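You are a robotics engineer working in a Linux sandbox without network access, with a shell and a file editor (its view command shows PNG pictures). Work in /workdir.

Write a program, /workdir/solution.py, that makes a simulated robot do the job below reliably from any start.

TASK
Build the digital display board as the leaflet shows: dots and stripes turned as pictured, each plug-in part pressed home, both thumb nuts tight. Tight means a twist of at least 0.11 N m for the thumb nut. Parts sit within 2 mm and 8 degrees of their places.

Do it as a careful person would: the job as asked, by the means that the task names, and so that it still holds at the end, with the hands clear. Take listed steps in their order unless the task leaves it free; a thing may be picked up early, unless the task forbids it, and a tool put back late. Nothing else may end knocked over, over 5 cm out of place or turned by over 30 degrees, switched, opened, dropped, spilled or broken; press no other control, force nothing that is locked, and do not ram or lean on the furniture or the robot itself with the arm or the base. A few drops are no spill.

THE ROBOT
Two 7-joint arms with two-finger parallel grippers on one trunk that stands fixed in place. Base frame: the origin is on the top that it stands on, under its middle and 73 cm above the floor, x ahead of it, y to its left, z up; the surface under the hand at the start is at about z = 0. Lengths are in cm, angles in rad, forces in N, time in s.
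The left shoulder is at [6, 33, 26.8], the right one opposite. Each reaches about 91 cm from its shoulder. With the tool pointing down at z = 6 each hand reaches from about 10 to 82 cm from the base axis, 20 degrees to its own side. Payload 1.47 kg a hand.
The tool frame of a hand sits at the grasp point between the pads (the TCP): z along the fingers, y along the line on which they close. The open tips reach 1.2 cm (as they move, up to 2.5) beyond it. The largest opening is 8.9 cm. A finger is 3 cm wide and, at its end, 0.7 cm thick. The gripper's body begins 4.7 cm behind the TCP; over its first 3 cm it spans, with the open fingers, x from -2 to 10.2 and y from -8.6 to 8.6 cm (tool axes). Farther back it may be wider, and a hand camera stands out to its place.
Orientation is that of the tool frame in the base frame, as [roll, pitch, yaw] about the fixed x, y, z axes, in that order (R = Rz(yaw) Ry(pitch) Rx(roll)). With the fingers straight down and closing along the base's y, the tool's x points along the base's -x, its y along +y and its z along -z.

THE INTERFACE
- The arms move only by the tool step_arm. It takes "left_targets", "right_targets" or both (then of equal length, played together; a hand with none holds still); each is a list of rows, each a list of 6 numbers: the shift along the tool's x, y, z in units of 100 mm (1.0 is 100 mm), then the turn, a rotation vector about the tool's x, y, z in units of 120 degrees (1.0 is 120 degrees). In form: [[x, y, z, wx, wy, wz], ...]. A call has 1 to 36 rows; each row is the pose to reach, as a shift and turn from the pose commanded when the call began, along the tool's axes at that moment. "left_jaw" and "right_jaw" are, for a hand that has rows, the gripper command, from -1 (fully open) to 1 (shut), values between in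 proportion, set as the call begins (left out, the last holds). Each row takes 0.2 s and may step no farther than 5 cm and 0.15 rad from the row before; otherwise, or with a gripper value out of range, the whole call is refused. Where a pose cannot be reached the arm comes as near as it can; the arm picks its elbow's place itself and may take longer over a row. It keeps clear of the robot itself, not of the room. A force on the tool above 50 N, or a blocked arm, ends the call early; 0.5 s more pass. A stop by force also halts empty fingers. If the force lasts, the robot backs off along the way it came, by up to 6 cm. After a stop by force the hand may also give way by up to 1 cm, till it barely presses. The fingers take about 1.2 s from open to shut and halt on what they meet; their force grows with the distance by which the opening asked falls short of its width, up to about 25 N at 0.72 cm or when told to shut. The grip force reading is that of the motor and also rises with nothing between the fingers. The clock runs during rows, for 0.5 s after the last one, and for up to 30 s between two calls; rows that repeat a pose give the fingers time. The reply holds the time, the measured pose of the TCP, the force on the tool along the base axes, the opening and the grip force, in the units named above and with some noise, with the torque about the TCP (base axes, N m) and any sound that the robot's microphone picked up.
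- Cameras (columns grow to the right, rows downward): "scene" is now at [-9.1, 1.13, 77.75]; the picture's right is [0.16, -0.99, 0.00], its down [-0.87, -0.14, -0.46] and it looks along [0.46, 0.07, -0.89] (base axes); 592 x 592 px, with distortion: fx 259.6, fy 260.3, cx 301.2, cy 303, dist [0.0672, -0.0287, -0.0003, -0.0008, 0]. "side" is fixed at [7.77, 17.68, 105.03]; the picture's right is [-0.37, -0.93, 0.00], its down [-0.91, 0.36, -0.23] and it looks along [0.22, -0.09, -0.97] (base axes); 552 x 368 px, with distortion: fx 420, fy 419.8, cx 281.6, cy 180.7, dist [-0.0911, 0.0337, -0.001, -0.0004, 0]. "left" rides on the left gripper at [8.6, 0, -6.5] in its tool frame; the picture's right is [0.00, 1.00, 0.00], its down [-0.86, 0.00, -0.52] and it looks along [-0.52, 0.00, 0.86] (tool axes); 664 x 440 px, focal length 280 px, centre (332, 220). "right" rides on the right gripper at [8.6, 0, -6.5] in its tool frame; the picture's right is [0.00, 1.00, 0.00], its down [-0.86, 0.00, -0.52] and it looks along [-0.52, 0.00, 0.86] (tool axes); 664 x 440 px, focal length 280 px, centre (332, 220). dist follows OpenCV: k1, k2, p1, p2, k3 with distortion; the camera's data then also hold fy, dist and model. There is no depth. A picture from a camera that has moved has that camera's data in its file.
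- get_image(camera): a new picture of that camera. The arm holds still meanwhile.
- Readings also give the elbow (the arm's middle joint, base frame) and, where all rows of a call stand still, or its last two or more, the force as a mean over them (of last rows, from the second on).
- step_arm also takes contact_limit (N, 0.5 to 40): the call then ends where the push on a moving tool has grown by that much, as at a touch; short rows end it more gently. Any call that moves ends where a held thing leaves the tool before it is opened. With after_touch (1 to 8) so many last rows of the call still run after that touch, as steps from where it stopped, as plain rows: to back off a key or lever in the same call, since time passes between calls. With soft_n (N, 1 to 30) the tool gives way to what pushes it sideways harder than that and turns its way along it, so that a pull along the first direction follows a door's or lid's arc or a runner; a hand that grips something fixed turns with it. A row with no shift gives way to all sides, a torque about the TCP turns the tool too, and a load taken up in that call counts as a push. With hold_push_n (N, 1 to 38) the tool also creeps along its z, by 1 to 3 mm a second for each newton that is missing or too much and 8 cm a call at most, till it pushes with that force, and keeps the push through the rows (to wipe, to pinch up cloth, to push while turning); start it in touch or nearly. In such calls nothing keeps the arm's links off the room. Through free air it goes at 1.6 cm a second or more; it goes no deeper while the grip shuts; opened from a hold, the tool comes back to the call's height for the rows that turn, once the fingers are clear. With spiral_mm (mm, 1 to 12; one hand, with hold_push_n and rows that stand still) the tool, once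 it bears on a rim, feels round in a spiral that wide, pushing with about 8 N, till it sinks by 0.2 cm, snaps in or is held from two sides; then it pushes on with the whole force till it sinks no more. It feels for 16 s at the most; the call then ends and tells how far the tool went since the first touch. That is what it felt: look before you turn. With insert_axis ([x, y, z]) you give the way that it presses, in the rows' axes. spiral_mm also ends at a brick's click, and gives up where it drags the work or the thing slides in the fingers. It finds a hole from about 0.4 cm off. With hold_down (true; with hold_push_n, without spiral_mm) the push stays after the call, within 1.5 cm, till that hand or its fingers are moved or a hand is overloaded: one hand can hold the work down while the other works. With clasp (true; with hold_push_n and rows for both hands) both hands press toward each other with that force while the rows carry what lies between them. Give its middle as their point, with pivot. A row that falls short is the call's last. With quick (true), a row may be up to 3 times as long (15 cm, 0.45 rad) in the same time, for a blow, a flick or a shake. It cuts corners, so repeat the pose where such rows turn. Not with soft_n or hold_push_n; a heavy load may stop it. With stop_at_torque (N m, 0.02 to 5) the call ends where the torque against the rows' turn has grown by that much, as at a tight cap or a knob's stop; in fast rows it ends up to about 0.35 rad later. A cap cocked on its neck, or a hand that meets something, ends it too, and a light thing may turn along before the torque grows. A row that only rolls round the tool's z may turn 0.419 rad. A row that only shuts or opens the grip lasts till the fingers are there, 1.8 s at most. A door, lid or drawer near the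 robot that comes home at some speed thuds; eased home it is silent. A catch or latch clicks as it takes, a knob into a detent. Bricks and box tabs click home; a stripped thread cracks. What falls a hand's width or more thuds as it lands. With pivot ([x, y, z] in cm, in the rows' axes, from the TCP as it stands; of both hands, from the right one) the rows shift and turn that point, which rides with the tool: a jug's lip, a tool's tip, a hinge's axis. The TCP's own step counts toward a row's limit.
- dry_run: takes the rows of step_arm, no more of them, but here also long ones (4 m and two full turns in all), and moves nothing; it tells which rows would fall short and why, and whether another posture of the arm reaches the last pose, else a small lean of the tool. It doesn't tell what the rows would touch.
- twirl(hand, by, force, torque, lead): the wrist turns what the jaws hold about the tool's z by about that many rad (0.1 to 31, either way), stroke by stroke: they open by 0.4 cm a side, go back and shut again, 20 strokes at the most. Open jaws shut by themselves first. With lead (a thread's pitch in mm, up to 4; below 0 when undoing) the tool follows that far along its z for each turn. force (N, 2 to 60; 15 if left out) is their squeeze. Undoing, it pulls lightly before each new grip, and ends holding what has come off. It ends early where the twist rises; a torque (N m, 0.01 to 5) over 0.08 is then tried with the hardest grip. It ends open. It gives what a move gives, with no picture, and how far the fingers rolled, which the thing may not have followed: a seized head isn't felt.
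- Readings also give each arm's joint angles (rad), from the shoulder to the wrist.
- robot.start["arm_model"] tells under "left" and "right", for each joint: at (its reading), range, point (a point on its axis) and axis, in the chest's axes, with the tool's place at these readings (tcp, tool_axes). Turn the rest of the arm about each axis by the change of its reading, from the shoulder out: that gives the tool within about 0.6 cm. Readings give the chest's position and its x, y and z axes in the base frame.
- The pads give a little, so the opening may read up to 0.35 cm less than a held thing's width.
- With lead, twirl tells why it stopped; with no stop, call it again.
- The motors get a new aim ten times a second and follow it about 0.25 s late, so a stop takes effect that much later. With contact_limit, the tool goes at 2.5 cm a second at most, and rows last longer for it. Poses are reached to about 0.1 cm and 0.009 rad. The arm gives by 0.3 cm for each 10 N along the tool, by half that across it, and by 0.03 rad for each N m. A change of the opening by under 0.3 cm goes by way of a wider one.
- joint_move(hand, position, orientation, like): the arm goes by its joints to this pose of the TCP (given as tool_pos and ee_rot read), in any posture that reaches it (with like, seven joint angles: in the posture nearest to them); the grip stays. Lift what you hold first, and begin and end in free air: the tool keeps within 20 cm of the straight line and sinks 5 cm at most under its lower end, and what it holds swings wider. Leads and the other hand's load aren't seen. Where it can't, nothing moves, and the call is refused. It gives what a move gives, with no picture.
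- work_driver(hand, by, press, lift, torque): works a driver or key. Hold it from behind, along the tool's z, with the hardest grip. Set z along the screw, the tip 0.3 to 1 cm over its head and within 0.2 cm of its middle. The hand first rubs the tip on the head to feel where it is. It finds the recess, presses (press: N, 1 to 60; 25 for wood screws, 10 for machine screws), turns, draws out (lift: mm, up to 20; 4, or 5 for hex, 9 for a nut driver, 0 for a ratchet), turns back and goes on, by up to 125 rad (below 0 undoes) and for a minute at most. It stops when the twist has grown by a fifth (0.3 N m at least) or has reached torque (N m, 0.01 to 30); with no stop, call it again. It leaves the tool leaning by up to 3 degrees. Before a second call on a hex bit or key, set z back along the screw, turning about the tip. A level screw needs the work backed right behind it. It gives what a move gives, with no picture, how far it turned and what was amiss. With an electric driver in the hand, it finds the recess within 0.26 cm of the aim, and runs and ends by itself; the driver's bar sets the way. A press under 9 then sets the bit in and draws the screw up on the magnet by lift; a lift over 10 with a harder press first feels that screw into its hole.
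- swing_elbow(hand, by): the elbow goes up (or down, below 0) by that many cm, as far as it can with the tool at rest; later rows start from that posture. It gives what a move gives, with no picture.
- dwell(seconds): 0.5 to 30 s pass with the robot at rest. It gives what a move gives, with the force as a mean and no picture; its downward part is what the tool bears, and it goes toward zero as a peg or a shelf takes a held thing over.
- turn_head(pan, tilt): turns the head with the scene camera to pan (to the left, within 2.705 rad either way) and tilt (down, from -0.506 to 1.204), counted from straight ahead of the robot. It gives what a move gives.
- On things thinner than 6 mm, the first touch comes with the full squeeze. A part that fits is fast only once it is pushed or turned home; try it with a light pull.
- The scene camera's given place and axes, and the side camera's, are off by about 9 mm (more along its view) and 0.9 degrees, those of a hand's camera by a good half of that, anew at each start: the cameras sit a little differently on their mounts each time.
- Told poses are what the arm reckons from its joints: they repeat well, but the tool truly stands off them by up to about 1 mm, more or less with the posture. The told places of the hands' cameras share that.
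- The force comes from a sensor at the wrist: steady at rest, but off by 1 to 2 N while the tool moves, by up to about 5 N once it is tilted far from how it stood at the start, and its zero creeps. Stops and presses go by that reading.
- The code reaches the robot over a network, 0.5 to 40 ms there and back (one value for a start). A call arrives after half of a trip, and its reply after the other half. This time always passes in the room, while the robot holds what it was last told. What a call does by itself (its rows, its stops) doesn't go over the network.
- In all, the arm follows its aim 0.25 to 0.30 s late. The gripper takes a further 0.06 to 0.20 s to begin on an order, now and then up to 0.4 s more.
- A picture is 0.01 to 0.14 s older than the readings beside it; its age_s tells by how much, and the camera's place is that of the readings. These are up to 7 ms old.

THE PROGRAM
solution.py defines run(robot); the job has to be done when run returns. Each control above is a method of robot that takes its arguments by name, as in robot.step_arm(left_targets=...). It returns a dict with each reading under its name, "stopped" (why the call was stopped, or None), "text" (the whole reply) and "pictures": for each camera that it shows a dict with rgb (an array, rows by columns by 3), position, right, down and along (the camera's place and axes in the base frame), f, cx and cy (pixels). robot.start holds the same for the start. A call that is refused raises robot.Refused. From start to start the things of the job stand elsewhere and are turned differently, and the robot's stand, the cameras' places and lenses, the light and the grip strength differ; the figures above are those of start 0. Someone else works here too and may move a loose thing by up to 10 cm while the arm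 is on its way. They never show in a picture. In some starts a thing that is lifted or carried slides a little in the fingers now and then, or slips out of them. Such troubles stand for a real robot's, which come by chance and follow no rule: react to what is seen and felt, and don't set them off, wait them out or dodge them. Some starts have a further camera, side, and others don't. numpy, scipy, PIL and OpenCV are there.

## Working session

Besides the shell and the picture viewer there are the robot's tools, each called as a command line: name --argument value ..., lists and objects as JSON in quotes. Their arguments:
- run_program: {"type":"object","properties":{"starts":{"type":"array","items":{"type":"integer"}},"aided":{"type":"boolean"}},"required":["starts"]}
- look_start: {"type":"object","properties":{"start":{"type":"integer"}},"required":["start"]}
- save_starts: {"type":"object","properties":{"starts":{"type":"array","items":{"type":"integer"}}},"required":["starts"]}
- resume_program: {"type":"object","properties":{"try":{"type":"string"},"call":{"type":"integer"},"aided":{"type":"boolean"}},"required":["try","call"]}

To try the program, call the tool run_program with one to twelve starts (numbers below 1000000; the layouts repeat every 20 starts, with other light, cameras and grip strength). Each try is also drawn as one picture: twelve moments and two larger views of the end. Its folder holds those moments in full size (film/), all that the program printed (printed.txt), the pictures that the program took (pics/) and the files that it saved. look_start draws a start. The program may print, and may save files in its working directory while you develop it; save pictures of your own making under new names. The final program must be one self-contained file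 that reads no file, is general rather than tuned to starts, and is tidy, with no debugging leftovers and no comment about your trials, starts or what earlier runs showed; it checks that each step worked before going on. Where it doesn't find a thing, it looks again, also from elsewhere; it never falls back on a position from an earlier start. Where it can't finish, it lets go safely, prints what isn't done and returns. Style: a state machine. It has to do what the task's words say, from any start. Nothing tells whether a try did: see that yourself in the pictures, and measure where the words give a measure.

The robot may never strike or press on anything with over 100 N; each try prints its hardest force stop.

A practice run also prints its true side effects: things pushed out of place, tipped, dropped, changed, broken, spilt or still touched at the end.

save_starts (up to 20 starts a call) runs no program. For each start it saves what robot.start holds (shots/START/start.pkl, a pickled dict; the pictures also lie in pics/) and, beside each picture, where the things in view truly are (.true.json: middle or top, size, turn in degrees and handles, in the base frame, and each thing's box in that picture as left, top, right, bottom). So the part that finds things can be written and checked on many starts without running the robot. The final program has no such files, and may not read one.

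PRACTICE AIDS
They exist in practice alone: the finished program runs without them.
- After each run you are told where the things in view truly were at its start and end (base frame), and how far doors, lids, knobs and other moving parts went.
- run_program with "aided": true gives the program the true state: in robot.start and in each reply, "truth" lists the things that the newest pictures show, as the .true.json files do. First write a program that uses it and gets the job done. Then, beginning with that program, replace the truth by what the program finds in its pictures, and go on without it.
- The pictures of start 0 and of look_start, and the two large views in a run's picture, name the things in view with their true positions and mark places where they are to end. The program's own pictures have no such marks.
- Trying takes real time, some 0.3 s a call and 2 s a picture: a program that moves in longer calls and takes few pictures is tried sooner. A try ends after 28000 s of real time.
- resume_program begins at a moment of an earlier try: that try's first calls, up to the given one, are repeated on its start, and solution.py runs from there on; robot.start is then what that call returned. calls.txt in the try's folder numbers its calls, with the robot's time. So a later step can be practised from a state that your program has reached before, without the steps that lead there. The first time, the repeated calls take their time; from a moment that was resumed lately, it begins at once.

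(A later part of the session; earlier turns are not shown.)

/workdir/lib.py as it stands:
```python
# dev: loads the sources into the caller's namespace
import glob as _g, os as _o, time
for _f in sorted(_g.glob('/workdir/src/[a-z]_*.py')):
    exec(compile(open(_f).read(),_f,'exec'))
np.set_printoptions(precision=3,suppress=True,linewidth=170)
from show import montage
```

```bash
cd /workdir && sed -n 225,471p src/i_parts.py; cat exp/rv.py; cat py
```

```text
        parts += [fitted(views, kind, T, True, others) for kind, T in starts[:2]]
        best = max(parts, key=lambda part: part.merit)
        if 0.25 < best.belief < 1.5:
            parts.append(fitted(views, best.kind, tumbled(views, best), True, others))
    return parts


def pane_fits(views, T, others):
    """Fits of the pane round about the pose T: flat on the table, and leaning on something."""
    flat = pose(T[:3, 3] * [1, 1, 0], rot(Z, heading(T[:3, 0])))
    raised, play = shifted(flat, 2 * Z), np.vstack([np.diag([0.5, 0.5, 1, 0.06, 0.06, 0.04]), np.r_[0, 0, 0, 0.3 * flat[:3, 0]]])
    raised = climb(lambda poses: likeness(views, PANE.body, poses, 0.5)[0], raised, raised[:3, 3], play, 12, 160)
    return [fitted(views, PANE, flat, False, others), fitted(views, PANE, raised, True, others)]


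def plan_round(centre, length, width):
    return centre * [1, 1, 0] + np.stack(np.meshgrid(np.arange(-length, length, 0.25), np.arange(-width, width, 0.25), [0.0],
                                                     indexing="ij"), -1)[:, :, 0]


class Table:
    """What is known of the things on the table."""

    def __init__(self, board):
        self.fixtures = {BOARD: board}
        self.loose, self.seated = [], {}
        self.blanks = []  # where a closer look found nothing

    board = property(lambda self: self.fixtures[BOARD])
    parts = property(lambda self: self.loose + [Part(seat.kind, self.board @ place) for seat, place in self.seated.items()])

    def things(self, without=()):
        parts = sorted((part for part in self.parts if part not in without), key=lambda part: part.middle[2])
        return list(self.fixtures.items()) + [part.thing for part in parts]

    def relief(self, without=()):
        return Relief([thing for thing in self.things(without) if thing[0] is not LEAFLET])

    def find_fixtures(self, views):
        for shape, model, headings in ((LEAFLET, LEAFLET, range(-40, 41, 4)), (FOAM, FOAM, range(0, 360, 5)),
                                       (RACK, FULL_RACK, range(0, 360, 5))):
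            if shape in self.fixtures and self.adjust_fixture(shape, best_views(views, self.fixtures[shape][:3, 3], 6, 4)) > 0.25:
                continue
            self.fixtures.pop(shape, None)
            for view in views:
                view.expect(self.things())
            T, share = seek(views, model, headings)
            if share > 0.25:
                self.fixtures[shape] = T
        self.fixtures = dict(sorted(self.fixtures.items(), key=lambda item: item[0] is not LEAFLET))

    def adjust_fixture(self, shape, views):
        """Fit a fixture to new pictures, since each arm and posture has its own small error."""
        T = self.fixtures[shape]
        others = [part.thing for part in self.parts if shape.distance(apply(inv(T), part.middle)) < 2]
        T, share = snug(views, shape, lined_up(views, shape, T, 0.45, others), level(0.08, 0.005), (2, 1.5), others)
        if share > 0.3:
            self.fixtures[shape] = T
        return share

    def follow_fixture(self, shape, views):
        """Find a fixture that has been moved."""
        T = self.fixtures.pop(shape)
        for view in views:
            view.expect(list(self.fixtures.items()))
        found, share = seek(views, shape)
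        self.fixtures[shape] = found if share > 0.4 else T
        note("follow", share)
        return share > 0.4

    def map(self, views):
        """Find all the things anew."""
        self.loose = []
        if self.adjust_fixture(BOARD, best_views(views, self.board[:3, 3], 6, 4)) < 0.3:
            self.follow_fixture(BOARD, views)
        self.find_fixtures(views)
        self.find_missing(views, plan_round(self.board[:3, 3], 30, 48))

    def find_missing(self, views, places):
        self.find_at_home(views)
        if not self.count(PANE):
            self.find_pane(views)
        self.find_parts(views, places)
        if self.missing():
            self.find_parts(views, places, keen=True)

    def doubtful(self):
        """The parts not yet seen from close by that may be taken for what they are not."""
        def spare(kind):
            return self.count(kind) > sum(seat.kind is kind for seat in SEATS)

        return sorted((part for part in self.loose if not part.inspected and (part.belief < SURE or spare(part.kind))),
                      key=lambda part: part.belief)

    def unseated(self):
        """The small kinds of which parts may still lie about."""
        return [kind for kind in SMALL_KINDS if any(seat.kind is kind and seat not in self.seated for seat in SEATS)]

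    def count(self, kind):
        return sum(part.kind is kind and part.belief > SURE for part in self.loose) + sum(seat.kind is kind for seat in self.seated)

    def missing(self):
        return [kind for kind in SMALL_KINDS if self.count(kind) < sum(seat.kind is kind for seat in SEATS)]

    def _admit(self, part, keen=False):
        """Take a part into the map. If such a part is missing a fair likeness will do, and with `keen` a poor one."""
        if part.kind in self.missing() or part.kind is PANE:
            credible = part.belief > BELIEVABLE or (keen and (part.belief > POSSIBLE or (part.share > 0.5 and part.match > 0.25)))
        else:
            rivals = [other.belief for other in self.loose if other.kind is part.kind]
            credible = part.belief > SURE and (keen or part.belief > min([2 * SURE] + rivals))
        if not credible or part.share < 0.22 or any(part.overlaps(other) for other in self.parts):
            return False
        self.loose.append(part)
        return True

    def _likeliest(self, parts, upward=Z):
        """The best of the parts that may explain the same pixels. A nut is taken to have its top toward `upward`."""
        missing = self.missing()
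        best = max(parts, key=lambda part: part.merit * (1 if part.kind in missing else 0.65))
        if best.kind.name == "nut" and best.pose[:3, 2] @ upward < 0:
            best.flip()
        return best

    def _expect(self, views, height=0.0):
        """Tell the views of the known things: seated parts below the height count as ground, and all other parts are overlooked."""
        parts = sorted(self.parts, key=lambda part: part.top)
        below = [part for part in parts if part.top < height and part not in self.loose]
        for view in views:
            view.expect([*self.fixtures.items(), *(part.thing for part in below)])
            for part in parts:
                if part not in below:
                    view.overlook(part.kind.shape.solids, part.pose)

    def home_of(self, kind):
        return self.fixtures[RACK] @ HOMES[kind.name]

    def _fits_at_home(self, views, kind):
        T, rack, leaning = self.home_of(kind), [(RACK, self.fixtures[RACK])], kind is not PANE
        return [fitted(views, kind, T, leaning, rack), self._sighting(views, kind, T, level(0.15, 0.03), rack, leaning)]

    def find_at_home(self, views):
        """Look for parts where the rack keeps them."""
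        for kind in map(KINDS.get, HOMES):
            if RACK in self.fixtures and not self.count(kind):
                near = best_views(views, self.home_of(kind)[:3, 3], kind.body.radius / 2, 4)
                self._expect(near)
                self._admit(self._likeliest(self._fits_at_home(near, kind)), keen=kind is not PANE)

    def find_pane(self, views):
        """Look for the pane away from the rack."""
        self._expect(views, np.inf)
        T = seek(views, PANE.body, range(0, 180, 5))[0]
        self._admit(self._likeliest(pane_fits(best_views(views, T[:3, 3], 5, 4), T, around(self.things(), T[:3, 3], 10))))

    def find_parts(self, views, places, keen=False):
        """Add the parts that the views show at the places (n x m x 3), wherever the known things leave pixels unexplained."""
        self._expect(views, np.inf if keen else 0)
        ground = self.relief(without=self.loose)
        points = places + (ground.at(places)[..., None] + 0.65) * Z
        lookups = []
        for view in views:
            at = view.offsets(view.project(points))
            weight = ~view.blocked.ravel()[at] * (20 / np.linalg.norm(points - view.eye[:3, 3], axis=2)) ** 4
            lookups.append((view, at, weight.astype(np.float32)))
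        untried = (STAND.distance(points) > 0.6) & (points[..., 0] > 1)
        seen = sum(weight for *_, weight in lookups) + 0.1
        for _ in range(4 + places.size // 4000):
            kinds = [kind for kind in self.unseated() if kind in self.missing() or not (keen or kind.name == "cell")]
            if not kinds:
                break
            paints = {PAINTS.index(paint) for kind in kinds for solid in kind.solids for paint in solid.paints}
            costs = COSTS[[look_of(paint, upward) for paint in paints for upward in (0, 1)]].min(0)
            odd = sum(weight * np.clip(view.ground.ravel()[at] - costs[view.bins.ravel()[at]], -2, 4) for view, at, weight in lookups)
            odd = cv2.GaussianBlur(odd / seen, (0, 0), 1.3) * untried
            if odd.max() < (0.5 if keen else 1.2):
                break
            point = points.reshape(-1, 3)[odd.argmax()]
            untried &= np.linalg.norm(points - point, axis=2) > 0.8
            found = recognise(best_views(views, point, 1.0, 4), kinds, point, ground, around(self.things(), point, 4))
            part = found and self._likeliest(found)
            if not part or (part.belief <= SURE and any(np.linalg.norm(part.middle - blank) <= 1.2 for blank in self.blanks)):
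                continue
            if self._admit(part, keen):
                for view in views:
                    view.overlook(part.kind.shape.solids, part.pose)

    def review(self, views, part, afresh=False):
        """Fit a known part to new pictures; `afresh` also weighs its other rests. Gives None and forgets it if it's gone."""
        self.loose.remove(part)
        self._expect(views, part.middle[2])
        others = around(self.things(), part.middle, 2 + part.kind.body.radius)
        found = [fitted(views, part.kind, part.pose, part.leaning, others)]
        if part.kind is PANE and (part.leaning or found[0].belief < SURE):
            found += pane_fits(views, part.pose, others)
        elif part.kind is not PANE and (afresh or found[0].belief < SURE):
            ground = self.relief(without=self.loose)
            if RACK in self.fixtures and part.kind.name in HOMES and np.linalg.norm(self.home_of(part.kind)[:3, 3] - part.middle) < 3:
                found += self._fits_at_home(views, part.kind)
            found += recognise(views, [part.kind] if found[0].belief > 1.5 else self.unseated(), part.middle, ground, others)
            if self._likeliest(found).belief < SURE:
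                found += recognise(views, self.missing(), part.middle, ground, others)
        best = self._likeliest(found, part.pose[:3, 2] if part.kind.name == "nut" else Z)
        best.inspected = afresh
        if best.kind.name.endswith(" cap") and hole_side(views, best) < 0:
            best.flip()
        if best.kind.name == "buzzer" and min(best.pose[2, 2], part.pose[2, 2]) > 0.97:  # its pins are hidden
            best.pose = best.pose @ pose(R=rot(Z, heading(part.pose[:3, 0]) - heading(best.pose[:3, 0])))
        note("review", part.kind.name, "->", best.kind.name, best.middle.round(2), f"up {best.pose[2, 2]:.2f} yaw {heading(best.pose[:3, 0]):.0f} m {best.match:.1f} s {best.share:.2f} l {best.leaning:d}",
             "moved", (best.middle - part.middle).round(2))
        if self._admit(best, keen=True):
            return best
        self.blanks += [part.middle] * afresh
        return None

    def _sighting(self, views, kind, T, play, others, leaning=False):
        T, share = snug(views, kind.body, T, play, (4, 3, 2, 1.5), others)
        return weighed(views, kind, T, leaning, share)

    def track(self, part, T, view, earlier):
        """Where a part is that was last seen at T, from a new view and earlier ones; None if it has moved."""
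        self.loose.remove(part)
        self._expect([view], part.middle[2])
        others = around(self.things(), part.middle, 2 + part.kind.body.radius)
        self.loose.append(part)
        seen = self._sighting([view], part.kind, T, level(0.12, 0.02), others)
        note("track", (seen.pose - T)[:3, 3].round(2), f"m {seen.match:.1f} s {seen.share:.2f}")
        if seen.share < (0.25 if seen.match > 0.3 else 0.55) or turned_round([view], part.kind, seen.pose):
            return None
        if earlier:
            return snug([view, *earlier], part.kind.body, seen.pose, np.vstack([level(0.05, 0.02), 0.03 * np.eye(6)[2]]),
                        (2, 1.5), others)[0]
        return seen.pose

    def stripe(self, views, kind, T):
        """The capacitor that stands at about the pose T, turned as the views of its stripe show it."""
        self._expect(views)
        others, play = around(self.things(), T[:3, 3], 3), np.diag([0.06, 0.06, 0.02, 0.015, 0.015, 0.1])
        return max((self._sighting(views, kind, T @ pose(R=rot(Z, turn)), play, others) for turn in [*range(-36, 37, 9), 180]),
                   key=lambda part: part.score)

    def shows(self, views, kind, T):
        """Whether the views show a part of that kind at the pose T."""
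        self._expect(views, apply(T, kind.middle)[2])
        seen = self._sighting(views, kind, T, level(0.06, 0.02), around(self.things(), T[:3, 3], 2 + kind.body.radius))
        note("shows", (seen.pose - T)[:3, 3].round(2), f"m {seen.match:.1f} s {seen.share:.2f}")
        return seen.match > -0.3 and seen.share > 0.45 and np.linalg.norm((seen.pose - T)[:3, 3]) < 0.18
"""dev: rebuild views and job state of a logged run"""
from data import *
exec(open('/workdir/exp/log.py').read().split('RESUME=None')[0].split('_look=Arm.look')[0].replace('def print(','def _p(').replace('def note(','def _n('))
def note(*a): print('  .',*a)
class FakeRobot:
    Refused=type('Refused',(Exception,),{})
    def __init__(s,st): s.start=st
def job_at(run,start,k):
    d=rundir(run,start); st=pickle.load(open(d+'/start.pkl','rb')); job=Job(FakeRobot(st))
    state,data=_restore(job,f'{d}/st/{k}.pkl'); job.rig.reading=dict(job.rig.reading,**data['reading']); job.update_room(); return job
_M={}
def metas(run,start):
    if (run,start) not in _M:
        d=rundir(run,start); meta=pickle.load(open(d+'/meta.pkl','rb'))
        files=[f for f in sorted(glob.glob(d+'/pics/*.png'),key=lambda f:int(os.path.basename(f).split('_')[0])) if not os.path.basename(f).startswith('000')]
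        for m,f in zip(meta,files[len(files)-len(meta):]): m['file']=f
        _M[run,start]=meta
    return _M[run,start]
def view_at(run,start,i,job=None):
    m=dict(metas(run,start)[i]); m['rgb']=cv2.imread(m['file'])[:,:,::-1].copy()
    job=job or job_at(run,start,max(m["state"],3 if os.path.exists(rundir(run,start)+"/st/3.pkl") else 0)); R=dict(job.rig.reading); keep=job.rig.reading; job.rig.reading=R
    for k in ('left','right'): R[k+'_joint angles']=m['q'][k]
    a=job.rig.arms[m['cam']]; v=View(m,a.camera,m['T'][m['cam']],m['w'][m['cam']],a.balls_in_sight(),m['held'] and (KINDS[m['held'][0]],m['held'][1])); v.m=m
    job.rig.reading=keep
    return job,v
import lib; lib.note=note
def _leans(T): R=T[:3,:3]; return f'{heading(R[:,0]):.0f}/{np.degrees(np.arctan2(R[2,0],-R[2,2])):.0f}/{np.degrees(np.arcsin(R[2,1])):.0f}'
leans=_leans
#!/bin/bash
cd /workdir; PYTHONPATH=/workdir:/workdir/exp:$PYTHONPATH exec python3 "$@"
```

```bash
cd /workdir && cat exp/log.py; cat exp/wedge.py; cat exp/lib.py exp/data.py | head -60; ls runs | tail -n 60 | tr '\n' ' '; sed -n 95,139p src/c_solid.py; cat mkfinal.py
```

```text
import pickle as _pickle, time as _time, io as _io, os as _os, traceback as _tb, builtins as _b
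_LOG=[None]
def note(*a):
    with open('log.txt','a') as f: _b.print('  .',*a,file=f)
def print(*a,**k):
    _b.print(*a,**k)
    with open('log.txt','a') as f: _b.print('!!',*a,file=f)
_SHORT={'digit module':'digit','colon module':'colon','orange relay':'relay','buzzer module':'buzzer','white fuse':'fuse','coin cell':'cell','white spacer':'spacer','red window pane':'pane'}
class Logged:
    """dev only: logs every call, keeps the data of every picture"""
    def __init__(s,robot):
        s._r=robot; s.start=dict(robot.start)
        if 'arm_model' not in s.start:
            s.start['arm_model']=_pickle.load(open('/workdir/shots/0/start.pkl','rb'))['arm_model']
        s.start['pictures']=dict(s.start.get('pictures') or {})
        for k in ('left','right'):
            if k not in s.start['pictures']: s.start['pictures'][k]=robot.get_image(camera=k)['pictures'][k]
        _pickle.dump({k:v for k,v in s.start.items()},open('start.pkl','wb'))
        s.Refused=robot.Refused; s.meta=[]; s.last=robot.start; s.tag=''; s.n=0; s.job=None; s.err=''
    def say(s,*a):
        with open('log.txt','a') as f: _b.print(*a,file=f)
    def __getattr__(s,name):
        def f(**kw):
            try: r=getattr(s._r,name)(**kw)
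            except s.Refused as e:
                s.say('   REFUSED',name,e,*([s.last[kw['hand']+'_joint angles'],np.round(kw['like'],2).tolist(),np.round(kw['position'],1).tolist()] if 'like' in kw else [])); raise
            s.n+=1
            if name=='get_image':
                c=kw['camera']; p=dict(r['pictures'][c]); p.pop('rgb'); L=s.last; a=s.job and s.job.rig.arms.get(c)
                s.meta.append(dict(p,cam=c,tag=s.tag,call=s.n,T={k:pose(L[k+'_tool_pos'],Rotation.from_euler('xyz',L[k+'_ee_rot']).as_matrix()) for k in ('left','right')},w={k:L[k+'_opening'] for k in ('left','right')},q={k:L[k+'_joint angles'] for k in ('left','right')},truth=r.get('truth'),
                    held=a and a.held and (a.held[0].name,a.held[1]),other_held=a and a.other.held and (a.other.held[0].name,a.other.held[1]),state=s.state))
                _pickle.dump(s.meta,open('meta.pkl','wb')); s.say(f'   #{s.n} pic {len(s.meta)-1} {c}',s.err)
            elif 't' in r:
                sw=''
                if name=='step_arm' and s.job:
                    h='left' if 'left_targets' in kw else 'right'; a=s.job.rig.arms[h]; q0=np.array(s.last[h+'_joint angles']); q1=np.array(r[h+'_joint angles'])
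                    Ts=[a.aim@pose(10*np.array(x[:3]),Rotation.from_rotvec(np.radians(120)*np.array(x[3:])).as_matrix()) for x in kw[h+'_targets']]
                    end=pose(r[h+'_tool_pos'],Rotation.from_euler('xyz',r[h+'_ee_rot']).as_matrix())
                    n=int(np.argmin([np.linalg.norm(difference(T,end)*[1,1,1,20,20,20]) for T in Ts]))
                    path=a.track(q0,Ts[:n+1]+[end])[0][0]; d=np.abs(path[-1]-q1)[:5].max()
                    s.__dict__.setdefault('sw',[]).append((s.n,h,q0,path,q1,'contact_limit' in kw,r['stopped']))
                    if d>0.08: sw=f'SWING {d:.2f} {path[-1].round(2).tolist()} -> {q1.tolist()}'
                    if s.n%20==0 or sw: _pickle.dump(s.sw,open('swings.pkl','wb'))
                s.last=r; h=kw.get('hand') or ('left' if 'left_targets' in kw else 'right' if 'right_targets' in kw else s.__dict__.get('h','right')); s.h=h
                extra=[l for l in r['text'].split('\n') if not l.startswith(('t:','left_','right_','chest','head','left joints','right joints','hardest'))]
                o=' '.join(f"{k.split('_')[-1][:3]}={round(v,2) if isinstance(v,float) else v}" for k,v in kw.items() if not k.endswith('targets') and k not in ('hand','position','orientation','like'))
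                if 'like' in kw: o+=f"dq={np.abs(np.array(kw['like'])-r[h+'_joint angles']).max():.2f}"
                st=(r['stopped'] or '').replace('; the commanded pose is now the measured one','').replace(f' ({h} hand)','').replace('stopped in ','').split('; the comm')[0].replace('the force on the tool changed by as much as was asked','touch')
                s.say(f"   #{s.n} {r['t']:.0f} {name[:2]} {h[0]}{len(kw.get(h+'_targets',[]))} {o} p={r[h+'_tool_pos']} F={r[h+'_ft_force']} w={r[h+'_opening']}".replace(', ',','),st,' | '.join(x for x in extra if x!=r['stopped'] and not x.startswith('stopped')),sw)
            return r
        return f
def _named():
    d={'BOARD':BOARD,'FOAM':FOAM,'RACK':RACK,'LEAFLET':LEAFLET,'BARE':BARE}
    d.update({'K'+k:v for k,v in KINDS.items()}); d.update({'S'+x.label:x for x in SEATS}); return d
def _save(job,state,f):
    """the job's state as plain data"""
    t=job.table; names={id(v):k for k,v in _named().items()}
    P=lambda p:(p.kind.name,p.pose,p.leaning,p.score,p.match,p.share,p.inspected)
    m=job.move
    _pickle.dump(dict(state=state.name,fix={names[id(k)]:v for k,v in t.fixtures.items()},loose=[P(p) for p in t.loose],seated={k.label:v for k,v in t.seated.items()},
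        cam={a.name:(a.camera.error,a.camera.casts,a.camera.told_mount,a.aim,a.held and (a.held[0].name,a.held[1]),a.held_width,a.parked,a.out) for a in job.arms},busy=job.rig.busy.name,seat=job.seat and job.seat.label,
        part=job.part and P(job.part),part_i=t.loose.index(job.part) if job.part in t.loose else None,move=m and dict(vars(m),arm=m.arm.name),hints=job.hints,setbacks=job.setbacks,moves=job.moves,snapped=job.snapped,pressed=job.pressed,
        reading={k:v for k,v in job.rig.reading.items() if k not in ('pictures','truth')}),open(f,'wb'))
def _restore(job,f):
    d=_pickle.load(open(f,'rb')); N=_named(); t=job.table=Table(d['fix']['BOARD']); t.fixtures={N[k]:v for k,v in d['fix'].items()}
    P=lambda p:Part(KINDS[p[0]],*p[1:])
    t.loose=[P(p) for p in d['loose']]; t.seated={N['S'+k]:v for k,v in d['seated'].items()}
    for a in job.arms:
        a.camera.error,a.camera.casts,a.camera.told_mount,a.aim,h,a.held_width,a.parked,a.out=(*d['cam'][a.name],a.name==d['busy'])[:8]; a.held=h and (KINDS[h[0]],h[1]); job.board_views[a]=[]
    job.rig.busy=job.rig.arms[d['busy']]; job.seat=d['seat'] and N['S'+d['seat']]
    job.part=t.loose[d['part_i']] if d['part_i'] is not None else d['part'] and P(d['part'])
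    job.move=d['move'] and Move(**dict(d['move'],arm=job.rig.arms[d['move']['arm']]))
    job.hints,job.setbacks,job.moves,job.snapped=d['hints'],d['setbacks'],d['moves'],d['snapped']; job.pressed=d.get('pressed',False)
    job.update_room(); return State[d['state']],d
def _leans(T): R=T[:3,:3]; return f'{heading(R[:,0]):.0f}/{np.degrees(np.arctan2(R[2,0],-R[2,2])):.0f}/{np.degrees(np.arcsin(R[2,1])):.0f}'
_look=Arm.look
def _noted_look(a):
    d=difference(a.pose,a.aim); a.rig.robot.err=f'e={d[:3].round(2)} {(1000*d[3:]).round().astype(int)}'; return _look(a)
Arm.look=_noted_look
RESUME=None
def run(robot):
    cv2.setNumThreads(1); _os.makedirs('st',exist_ok=True)
    rb=Logged(robot); job=rb.job=Job(rb); state=State.FIND_BOARD; k=0; cpu={}
    stop=None
    if RESUME:
        def off(x): r=_pickle.load(open(x[0],'rb'))['reading']; return sum(np.abs(np.array(r[k+'_tool_pos'])-robot.start[k+'_tool_pos']).sum() for k in ('left','right'))+abs(r['t']-robot.start['t'])/100
        f,stop=min(RESUME,key=off); state,_=_restore(job,f)
    while state is not State.DONE:
        rb.state=k; rb.tag=f"{state.name} {job.seat.label if job.seat else ''}"; m=job.move
        if job.table and len(job.board_views)==2: _save(job,state,f'st/{k}.pkl')
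        rb.say(f'[{k}] call {rb.n} {rb.tag}',f'{m.arm.name} cost {m.cost:.1f} w {m.width:.1f} gap {m.gap} {_leans(m.start@m.hold)} > {_leans(m.goal@m.hold)} seats={m.seats} at {m.start[:3,3].round(1)}' if state is State.PICK else '')
        t=_time.process_time(); name=state.name
        try: state=job.step(state)
        except Exception:
            print('CRASH in',rb.tag,_tb.format_exc()[-700:]); break
        cpu[name]=cpu.get(name,0)+_time.process_time()-t; k+=1
        if stop and state is State.CHOOSE and any(x.label==stop for x in job.table.seated): break
    rb.say('cpu',{k:round(v) for k,v in cpu.items()})
    _b.print('t',rb.last['t'],'pics',len(rb.meta),'cpu',round(sum(cpu.values())),'MB',__import__('resource').getrusage(0).ru_maxrss//1024)
_Job=Job
class Job(_Job):
    dropped=erred=False; k=None
    def on_survey(s):
        if s.k is None:
            s.k=int(1e4*abs(s.rig.robot.start['pictures']['left']['rgb'].mean()))%12; s.victim=('buzzer','red cap','pane')[s.k%3]
            L={x.label:x for x in SEATS}; SEATS[:]=[L[n] for n in ('fuse','brown capacitor','blue capacitor',s.victim)]+[x for x in SEATS if x.label not in ('fuse','brown capacitor','blue capacitor',s.victim)]
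            print('k',s.k,s.victim)
        return super().on_survey()
    def on_choose(s):
        if len(s.table.seated)>=4: return State.FINISH
        return super().on_choose()
    def on_plan(s):
        if s.dropped and s.victim=='pane' and s.part.middle[2]<0.3: print('pane is flat'); return State.FINISH
        return super().on_plan()
    def on_seat(s):
        m=s.move; a=m.arm
        if s.seat.label=='fuse' and not s.erred:
            s.erred=True; e=(0.14,-0.14,0.22,-0.22)[s.k%4]; print('fuse error',e); m.goal=shifted(m.goal,e*s.table.board[:3,0])
        if s.seat.label==s.victim and not s.dropped:
            s.dropped=True; at={'buzzer':[5.15,-1.3,4.2],'red cap':[5.3,-2.4,4.0],'pane':[2.5,0.6,4.9]}[s.victim]
            T=shifted(m.goal@m.hold,apply(s.table.board,at)-apply(m.goal,s.part.kind.middle))
            if s.victim!='pane': T=shifted(T,0.6*Z)
            a.approach(T,[T]); held=a.held
            a.held=None; a.stay(3,width=a.opening+0.8); a.glide(shifted(a.aim,3*Z)); a.stay(3,width=0); a.held=held; raise Slipped(a)
        return super().on_seat()
_feel=feel_for_hole
def feel_for_hole(arm,force):
    J=arm.rig.robot.job; n=arm.rig.snaps; T=arm.aim; _feel(arm,force)
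    if J.seat.label=='fuse':
        print('spiral',arm.rig.snaps>n)
        for d in (0.25,-0.25):
            if arm.rig.snaps==n:
                arm.glide(shifted(T,d*J.table.board[:3,0]),step=0.08,rest=1); sink(arm,arm.aim,0.9,force); print('shift',d,arm.rig.snaps>n)
from lib import *
from dev import *
cv2.setNumThreads(1)
RUN={s:14 if s in (0,13) else 15 if s<10 else 16 for s in range(20)}
class FakeRig:
    def __init__(s,st):
        s.reading=dict(st); s.room=s.busy=s.relief=None; s.arms={n:Arm(s,n) for n in ('left','right')}
def views_of(run,start,tags=None,rig=None):
    st=pickle.load(open(rundir(run,start)+'/start.pkl','rb')); rig=rig or FakeRig(st); V=[]
    for m in load(run,start):
        if tags and not any(t in m['tag'] for t in tags): continue
        for k in ('left','right'): rig.reading[k+'_joint angles']=m['q'][k]
        a=rig.arms[m['cam']]; v=View(m,a.camera,m['T'][m['cam']],m['w'][m['cam']],a.balls_in_sight()); v.tag,v.cam,v.truth,v.T=m['tag'],m['cam'],m['truth'],m['T'][m['cam']]; V.append(v)
    return rig,st,V
def overlay(v,items,k=1,centre=None,half=None,gain=.8,mask=False):
    im=cv2.resize(v.rgb[:,:,::-1],None,fx=k,fy=k,interpolation=cv2.INTER_CUBIC); im=(255*(im/255)**gain).astype('u1')
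    if mask: im[cv2.resize(v.blocked.astype('u1'),None,fx=k,fy=k,interpolation=0)>0,0]=160
    for sh,T in items:
        o=Outline(v,sh,T,1.5)
        for u in v.project(apply(T,o.points)): cv2.circle(im,tuple(int(round(x)) for x in (u+0.5)*k-0.5),0,(255,255,0),-1)
    if half: im=cv2.getRectSubPix(im,(2*half*k,2*half*k),tuple(float(x) for x in (v.project(np.array(centre,float))+.5)*k))
    return im[::-1,::-1].copy()
def err6(E): return np.r_[E[:3,3],np.degrees(rotvec(E[:3,:3]))]
def calibrated(s,tags=None):
    cal=pickle.load(open('/workdir/exp/cal.pkl','rb'))[s]
    st=pickle.load(open(rundir(RUN[s],s)+'/start.pkl','rb')); rig=FakeRig(st)
    for n,a in rig.arms.items(): a.camera.error=cal[n][0]
    rig,st,V=views_of(RUN[s],s,tags,rig)
    B=pose((cal['left'][1][:3,3]+cal['right'][1][:3,3])/2,rot(Z,-90))
    return rig,st,V,B
def all_truth(V):
    out={}
    for v in V:
        for t in v.truth or []: out[(t['name'],tuple(np.round(t['centre'],0)))]=t
    return list(out.values())
047_start500 047_start503 047_start505 047_start506 047_start507 047_start509 047_start512 047_start513 047_start514 047_start515 047_start517 047_start518 048_start500 048_start501 048_start502 048_start503 048_start505 048_start506 048_start507 048_start509 048_start512 048_start513 048_start514 048_start518 049_start600 049_start601 049_start602 049_start603 049_start604 049_start605 049_start606 049_start607 049_start608 049_start609 049_start610 049_start611 050_start712 050_start713 050_start714 050_start715 050_start716 050_start717 050_start718 050_start719 050_start720 050_start721 050_start722 050_start723 051_start804 051_start805 051_start806 051_start807 051_start808 051_start809 051_start810 051_start811 051_start812 051_start813 051_start814 051_start815                     b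, along = owner[j, i], s.corners[j] - s.corners[i]
                    length = np.linalg.norm(along)
                    if i < j and length > 0.015:
                        n = max(1, round(length / self.step))
                        for t in (np.arange(n) + 0.5) / n:
                            rows.append([s.corners[i] + t * along, along / n, s.normals[a], s.normals[b]])
                            paints.append([PAINTS.index(s.paints[a]), PAINTS.index(s.paints[b])])
                            printed.append(s.flat)
            self._edges = *np.array(rows).transpose(1, 0, 2), np.array(paints), np.array(printed)
        return self._edges

    def skin(self, step):
        """Points over the outer faces, with their normals scaled by the area that they stand for, and their paints."""
        if step not in self._skins:
            points, areas, paints = [], [], []
            marks = [s for s in self.solids if s.flat]
            for s in self.solids:
                for face, normal, paint in zip(s.faces, s.normals, s.paints):
                    if s.flat and face is not s.faces[-2]:
                        continue
                    p, area = scatter(s.corners[face], normal, step)
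                    keep = self.distance(p + 0.02 * normal) > 0
                    for m in marks:
                        if m is not s:
                            keep &= ((p + 0.004 * normal) @ m.normals.T - m.offsets).max(1) > 0
                    points += list(p[keep])
                    areas += [normal * area] * keep.sum()
                    paints += [PAINTS.index(paint)] * keep.sum()
            self._skins[step] = np.array(points, np.float32), np.array(areas, np.float32), np.array(paints)
        return self._skins[step]


def scatter(loop, normal, step):
    """Points spread evenly over a convex face, and the area of each."""
    sides = np.roll(loop, -1, 0) - loop
    u = unit(sides[np.linalg.norm(sides, axis=1).argmax()])
    axes = np.array([u, np.cross(normal, u)])
    flat = (loop - loop[0]) @ axes.T
    low, span = flat.min(0), np.ptp(flat, axis=0)
    n = np.maximum(1, np.round(span / step)).astype(int)
    grid = low + (np.argwhere(np.ones(n)) + 0.5) * span / n
    points = loop[0] + grid @ axes
    inward = np.cross(normal, sides)
    points = points[(points @ inward.T >= np.sum(inward * loop, 1)).all(1)]
    return points, np.linalg.norm(np.cross(loop, np.roll(loop, -1, 0)).sum(0)) / 2 / max(len(points), 1)
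"""src without the dev notes -> solution.py"""
import ast,glob
s=''.join(open(f).read() for f in sorted(glob.glob('/workdir/src/[a-z]_*.py')))
s=s.replace('def note(*words):\n    pass\n\n\n','')
L=s.split('\n'); drop=set()
for n in ast.walk(ast.parse(s)):
    if isinstance(n,ast.Expr) and isinstance(n.value,ast.Call) and getattr(n.value.func,'id','')=='note': drop|=set(range(n.lineno-1,n.end_lineno))
s='\n'.join(l for i,l in enumerate(L) if i not in drop)
s=s.replace('\n\n# ------------------------------------------------------------------------','\n\n\n# ------------------------------------------------------------------------').replace('\n\n\n\n','\n\n\n')
ast.parse(s); assert 'note(' not in s
open('/workdir/solution.py','w').write(s); print(len(drop),'lines dropped;',s.count('\n'),'lines')cat: exp/lib.py: No such file or directory
```

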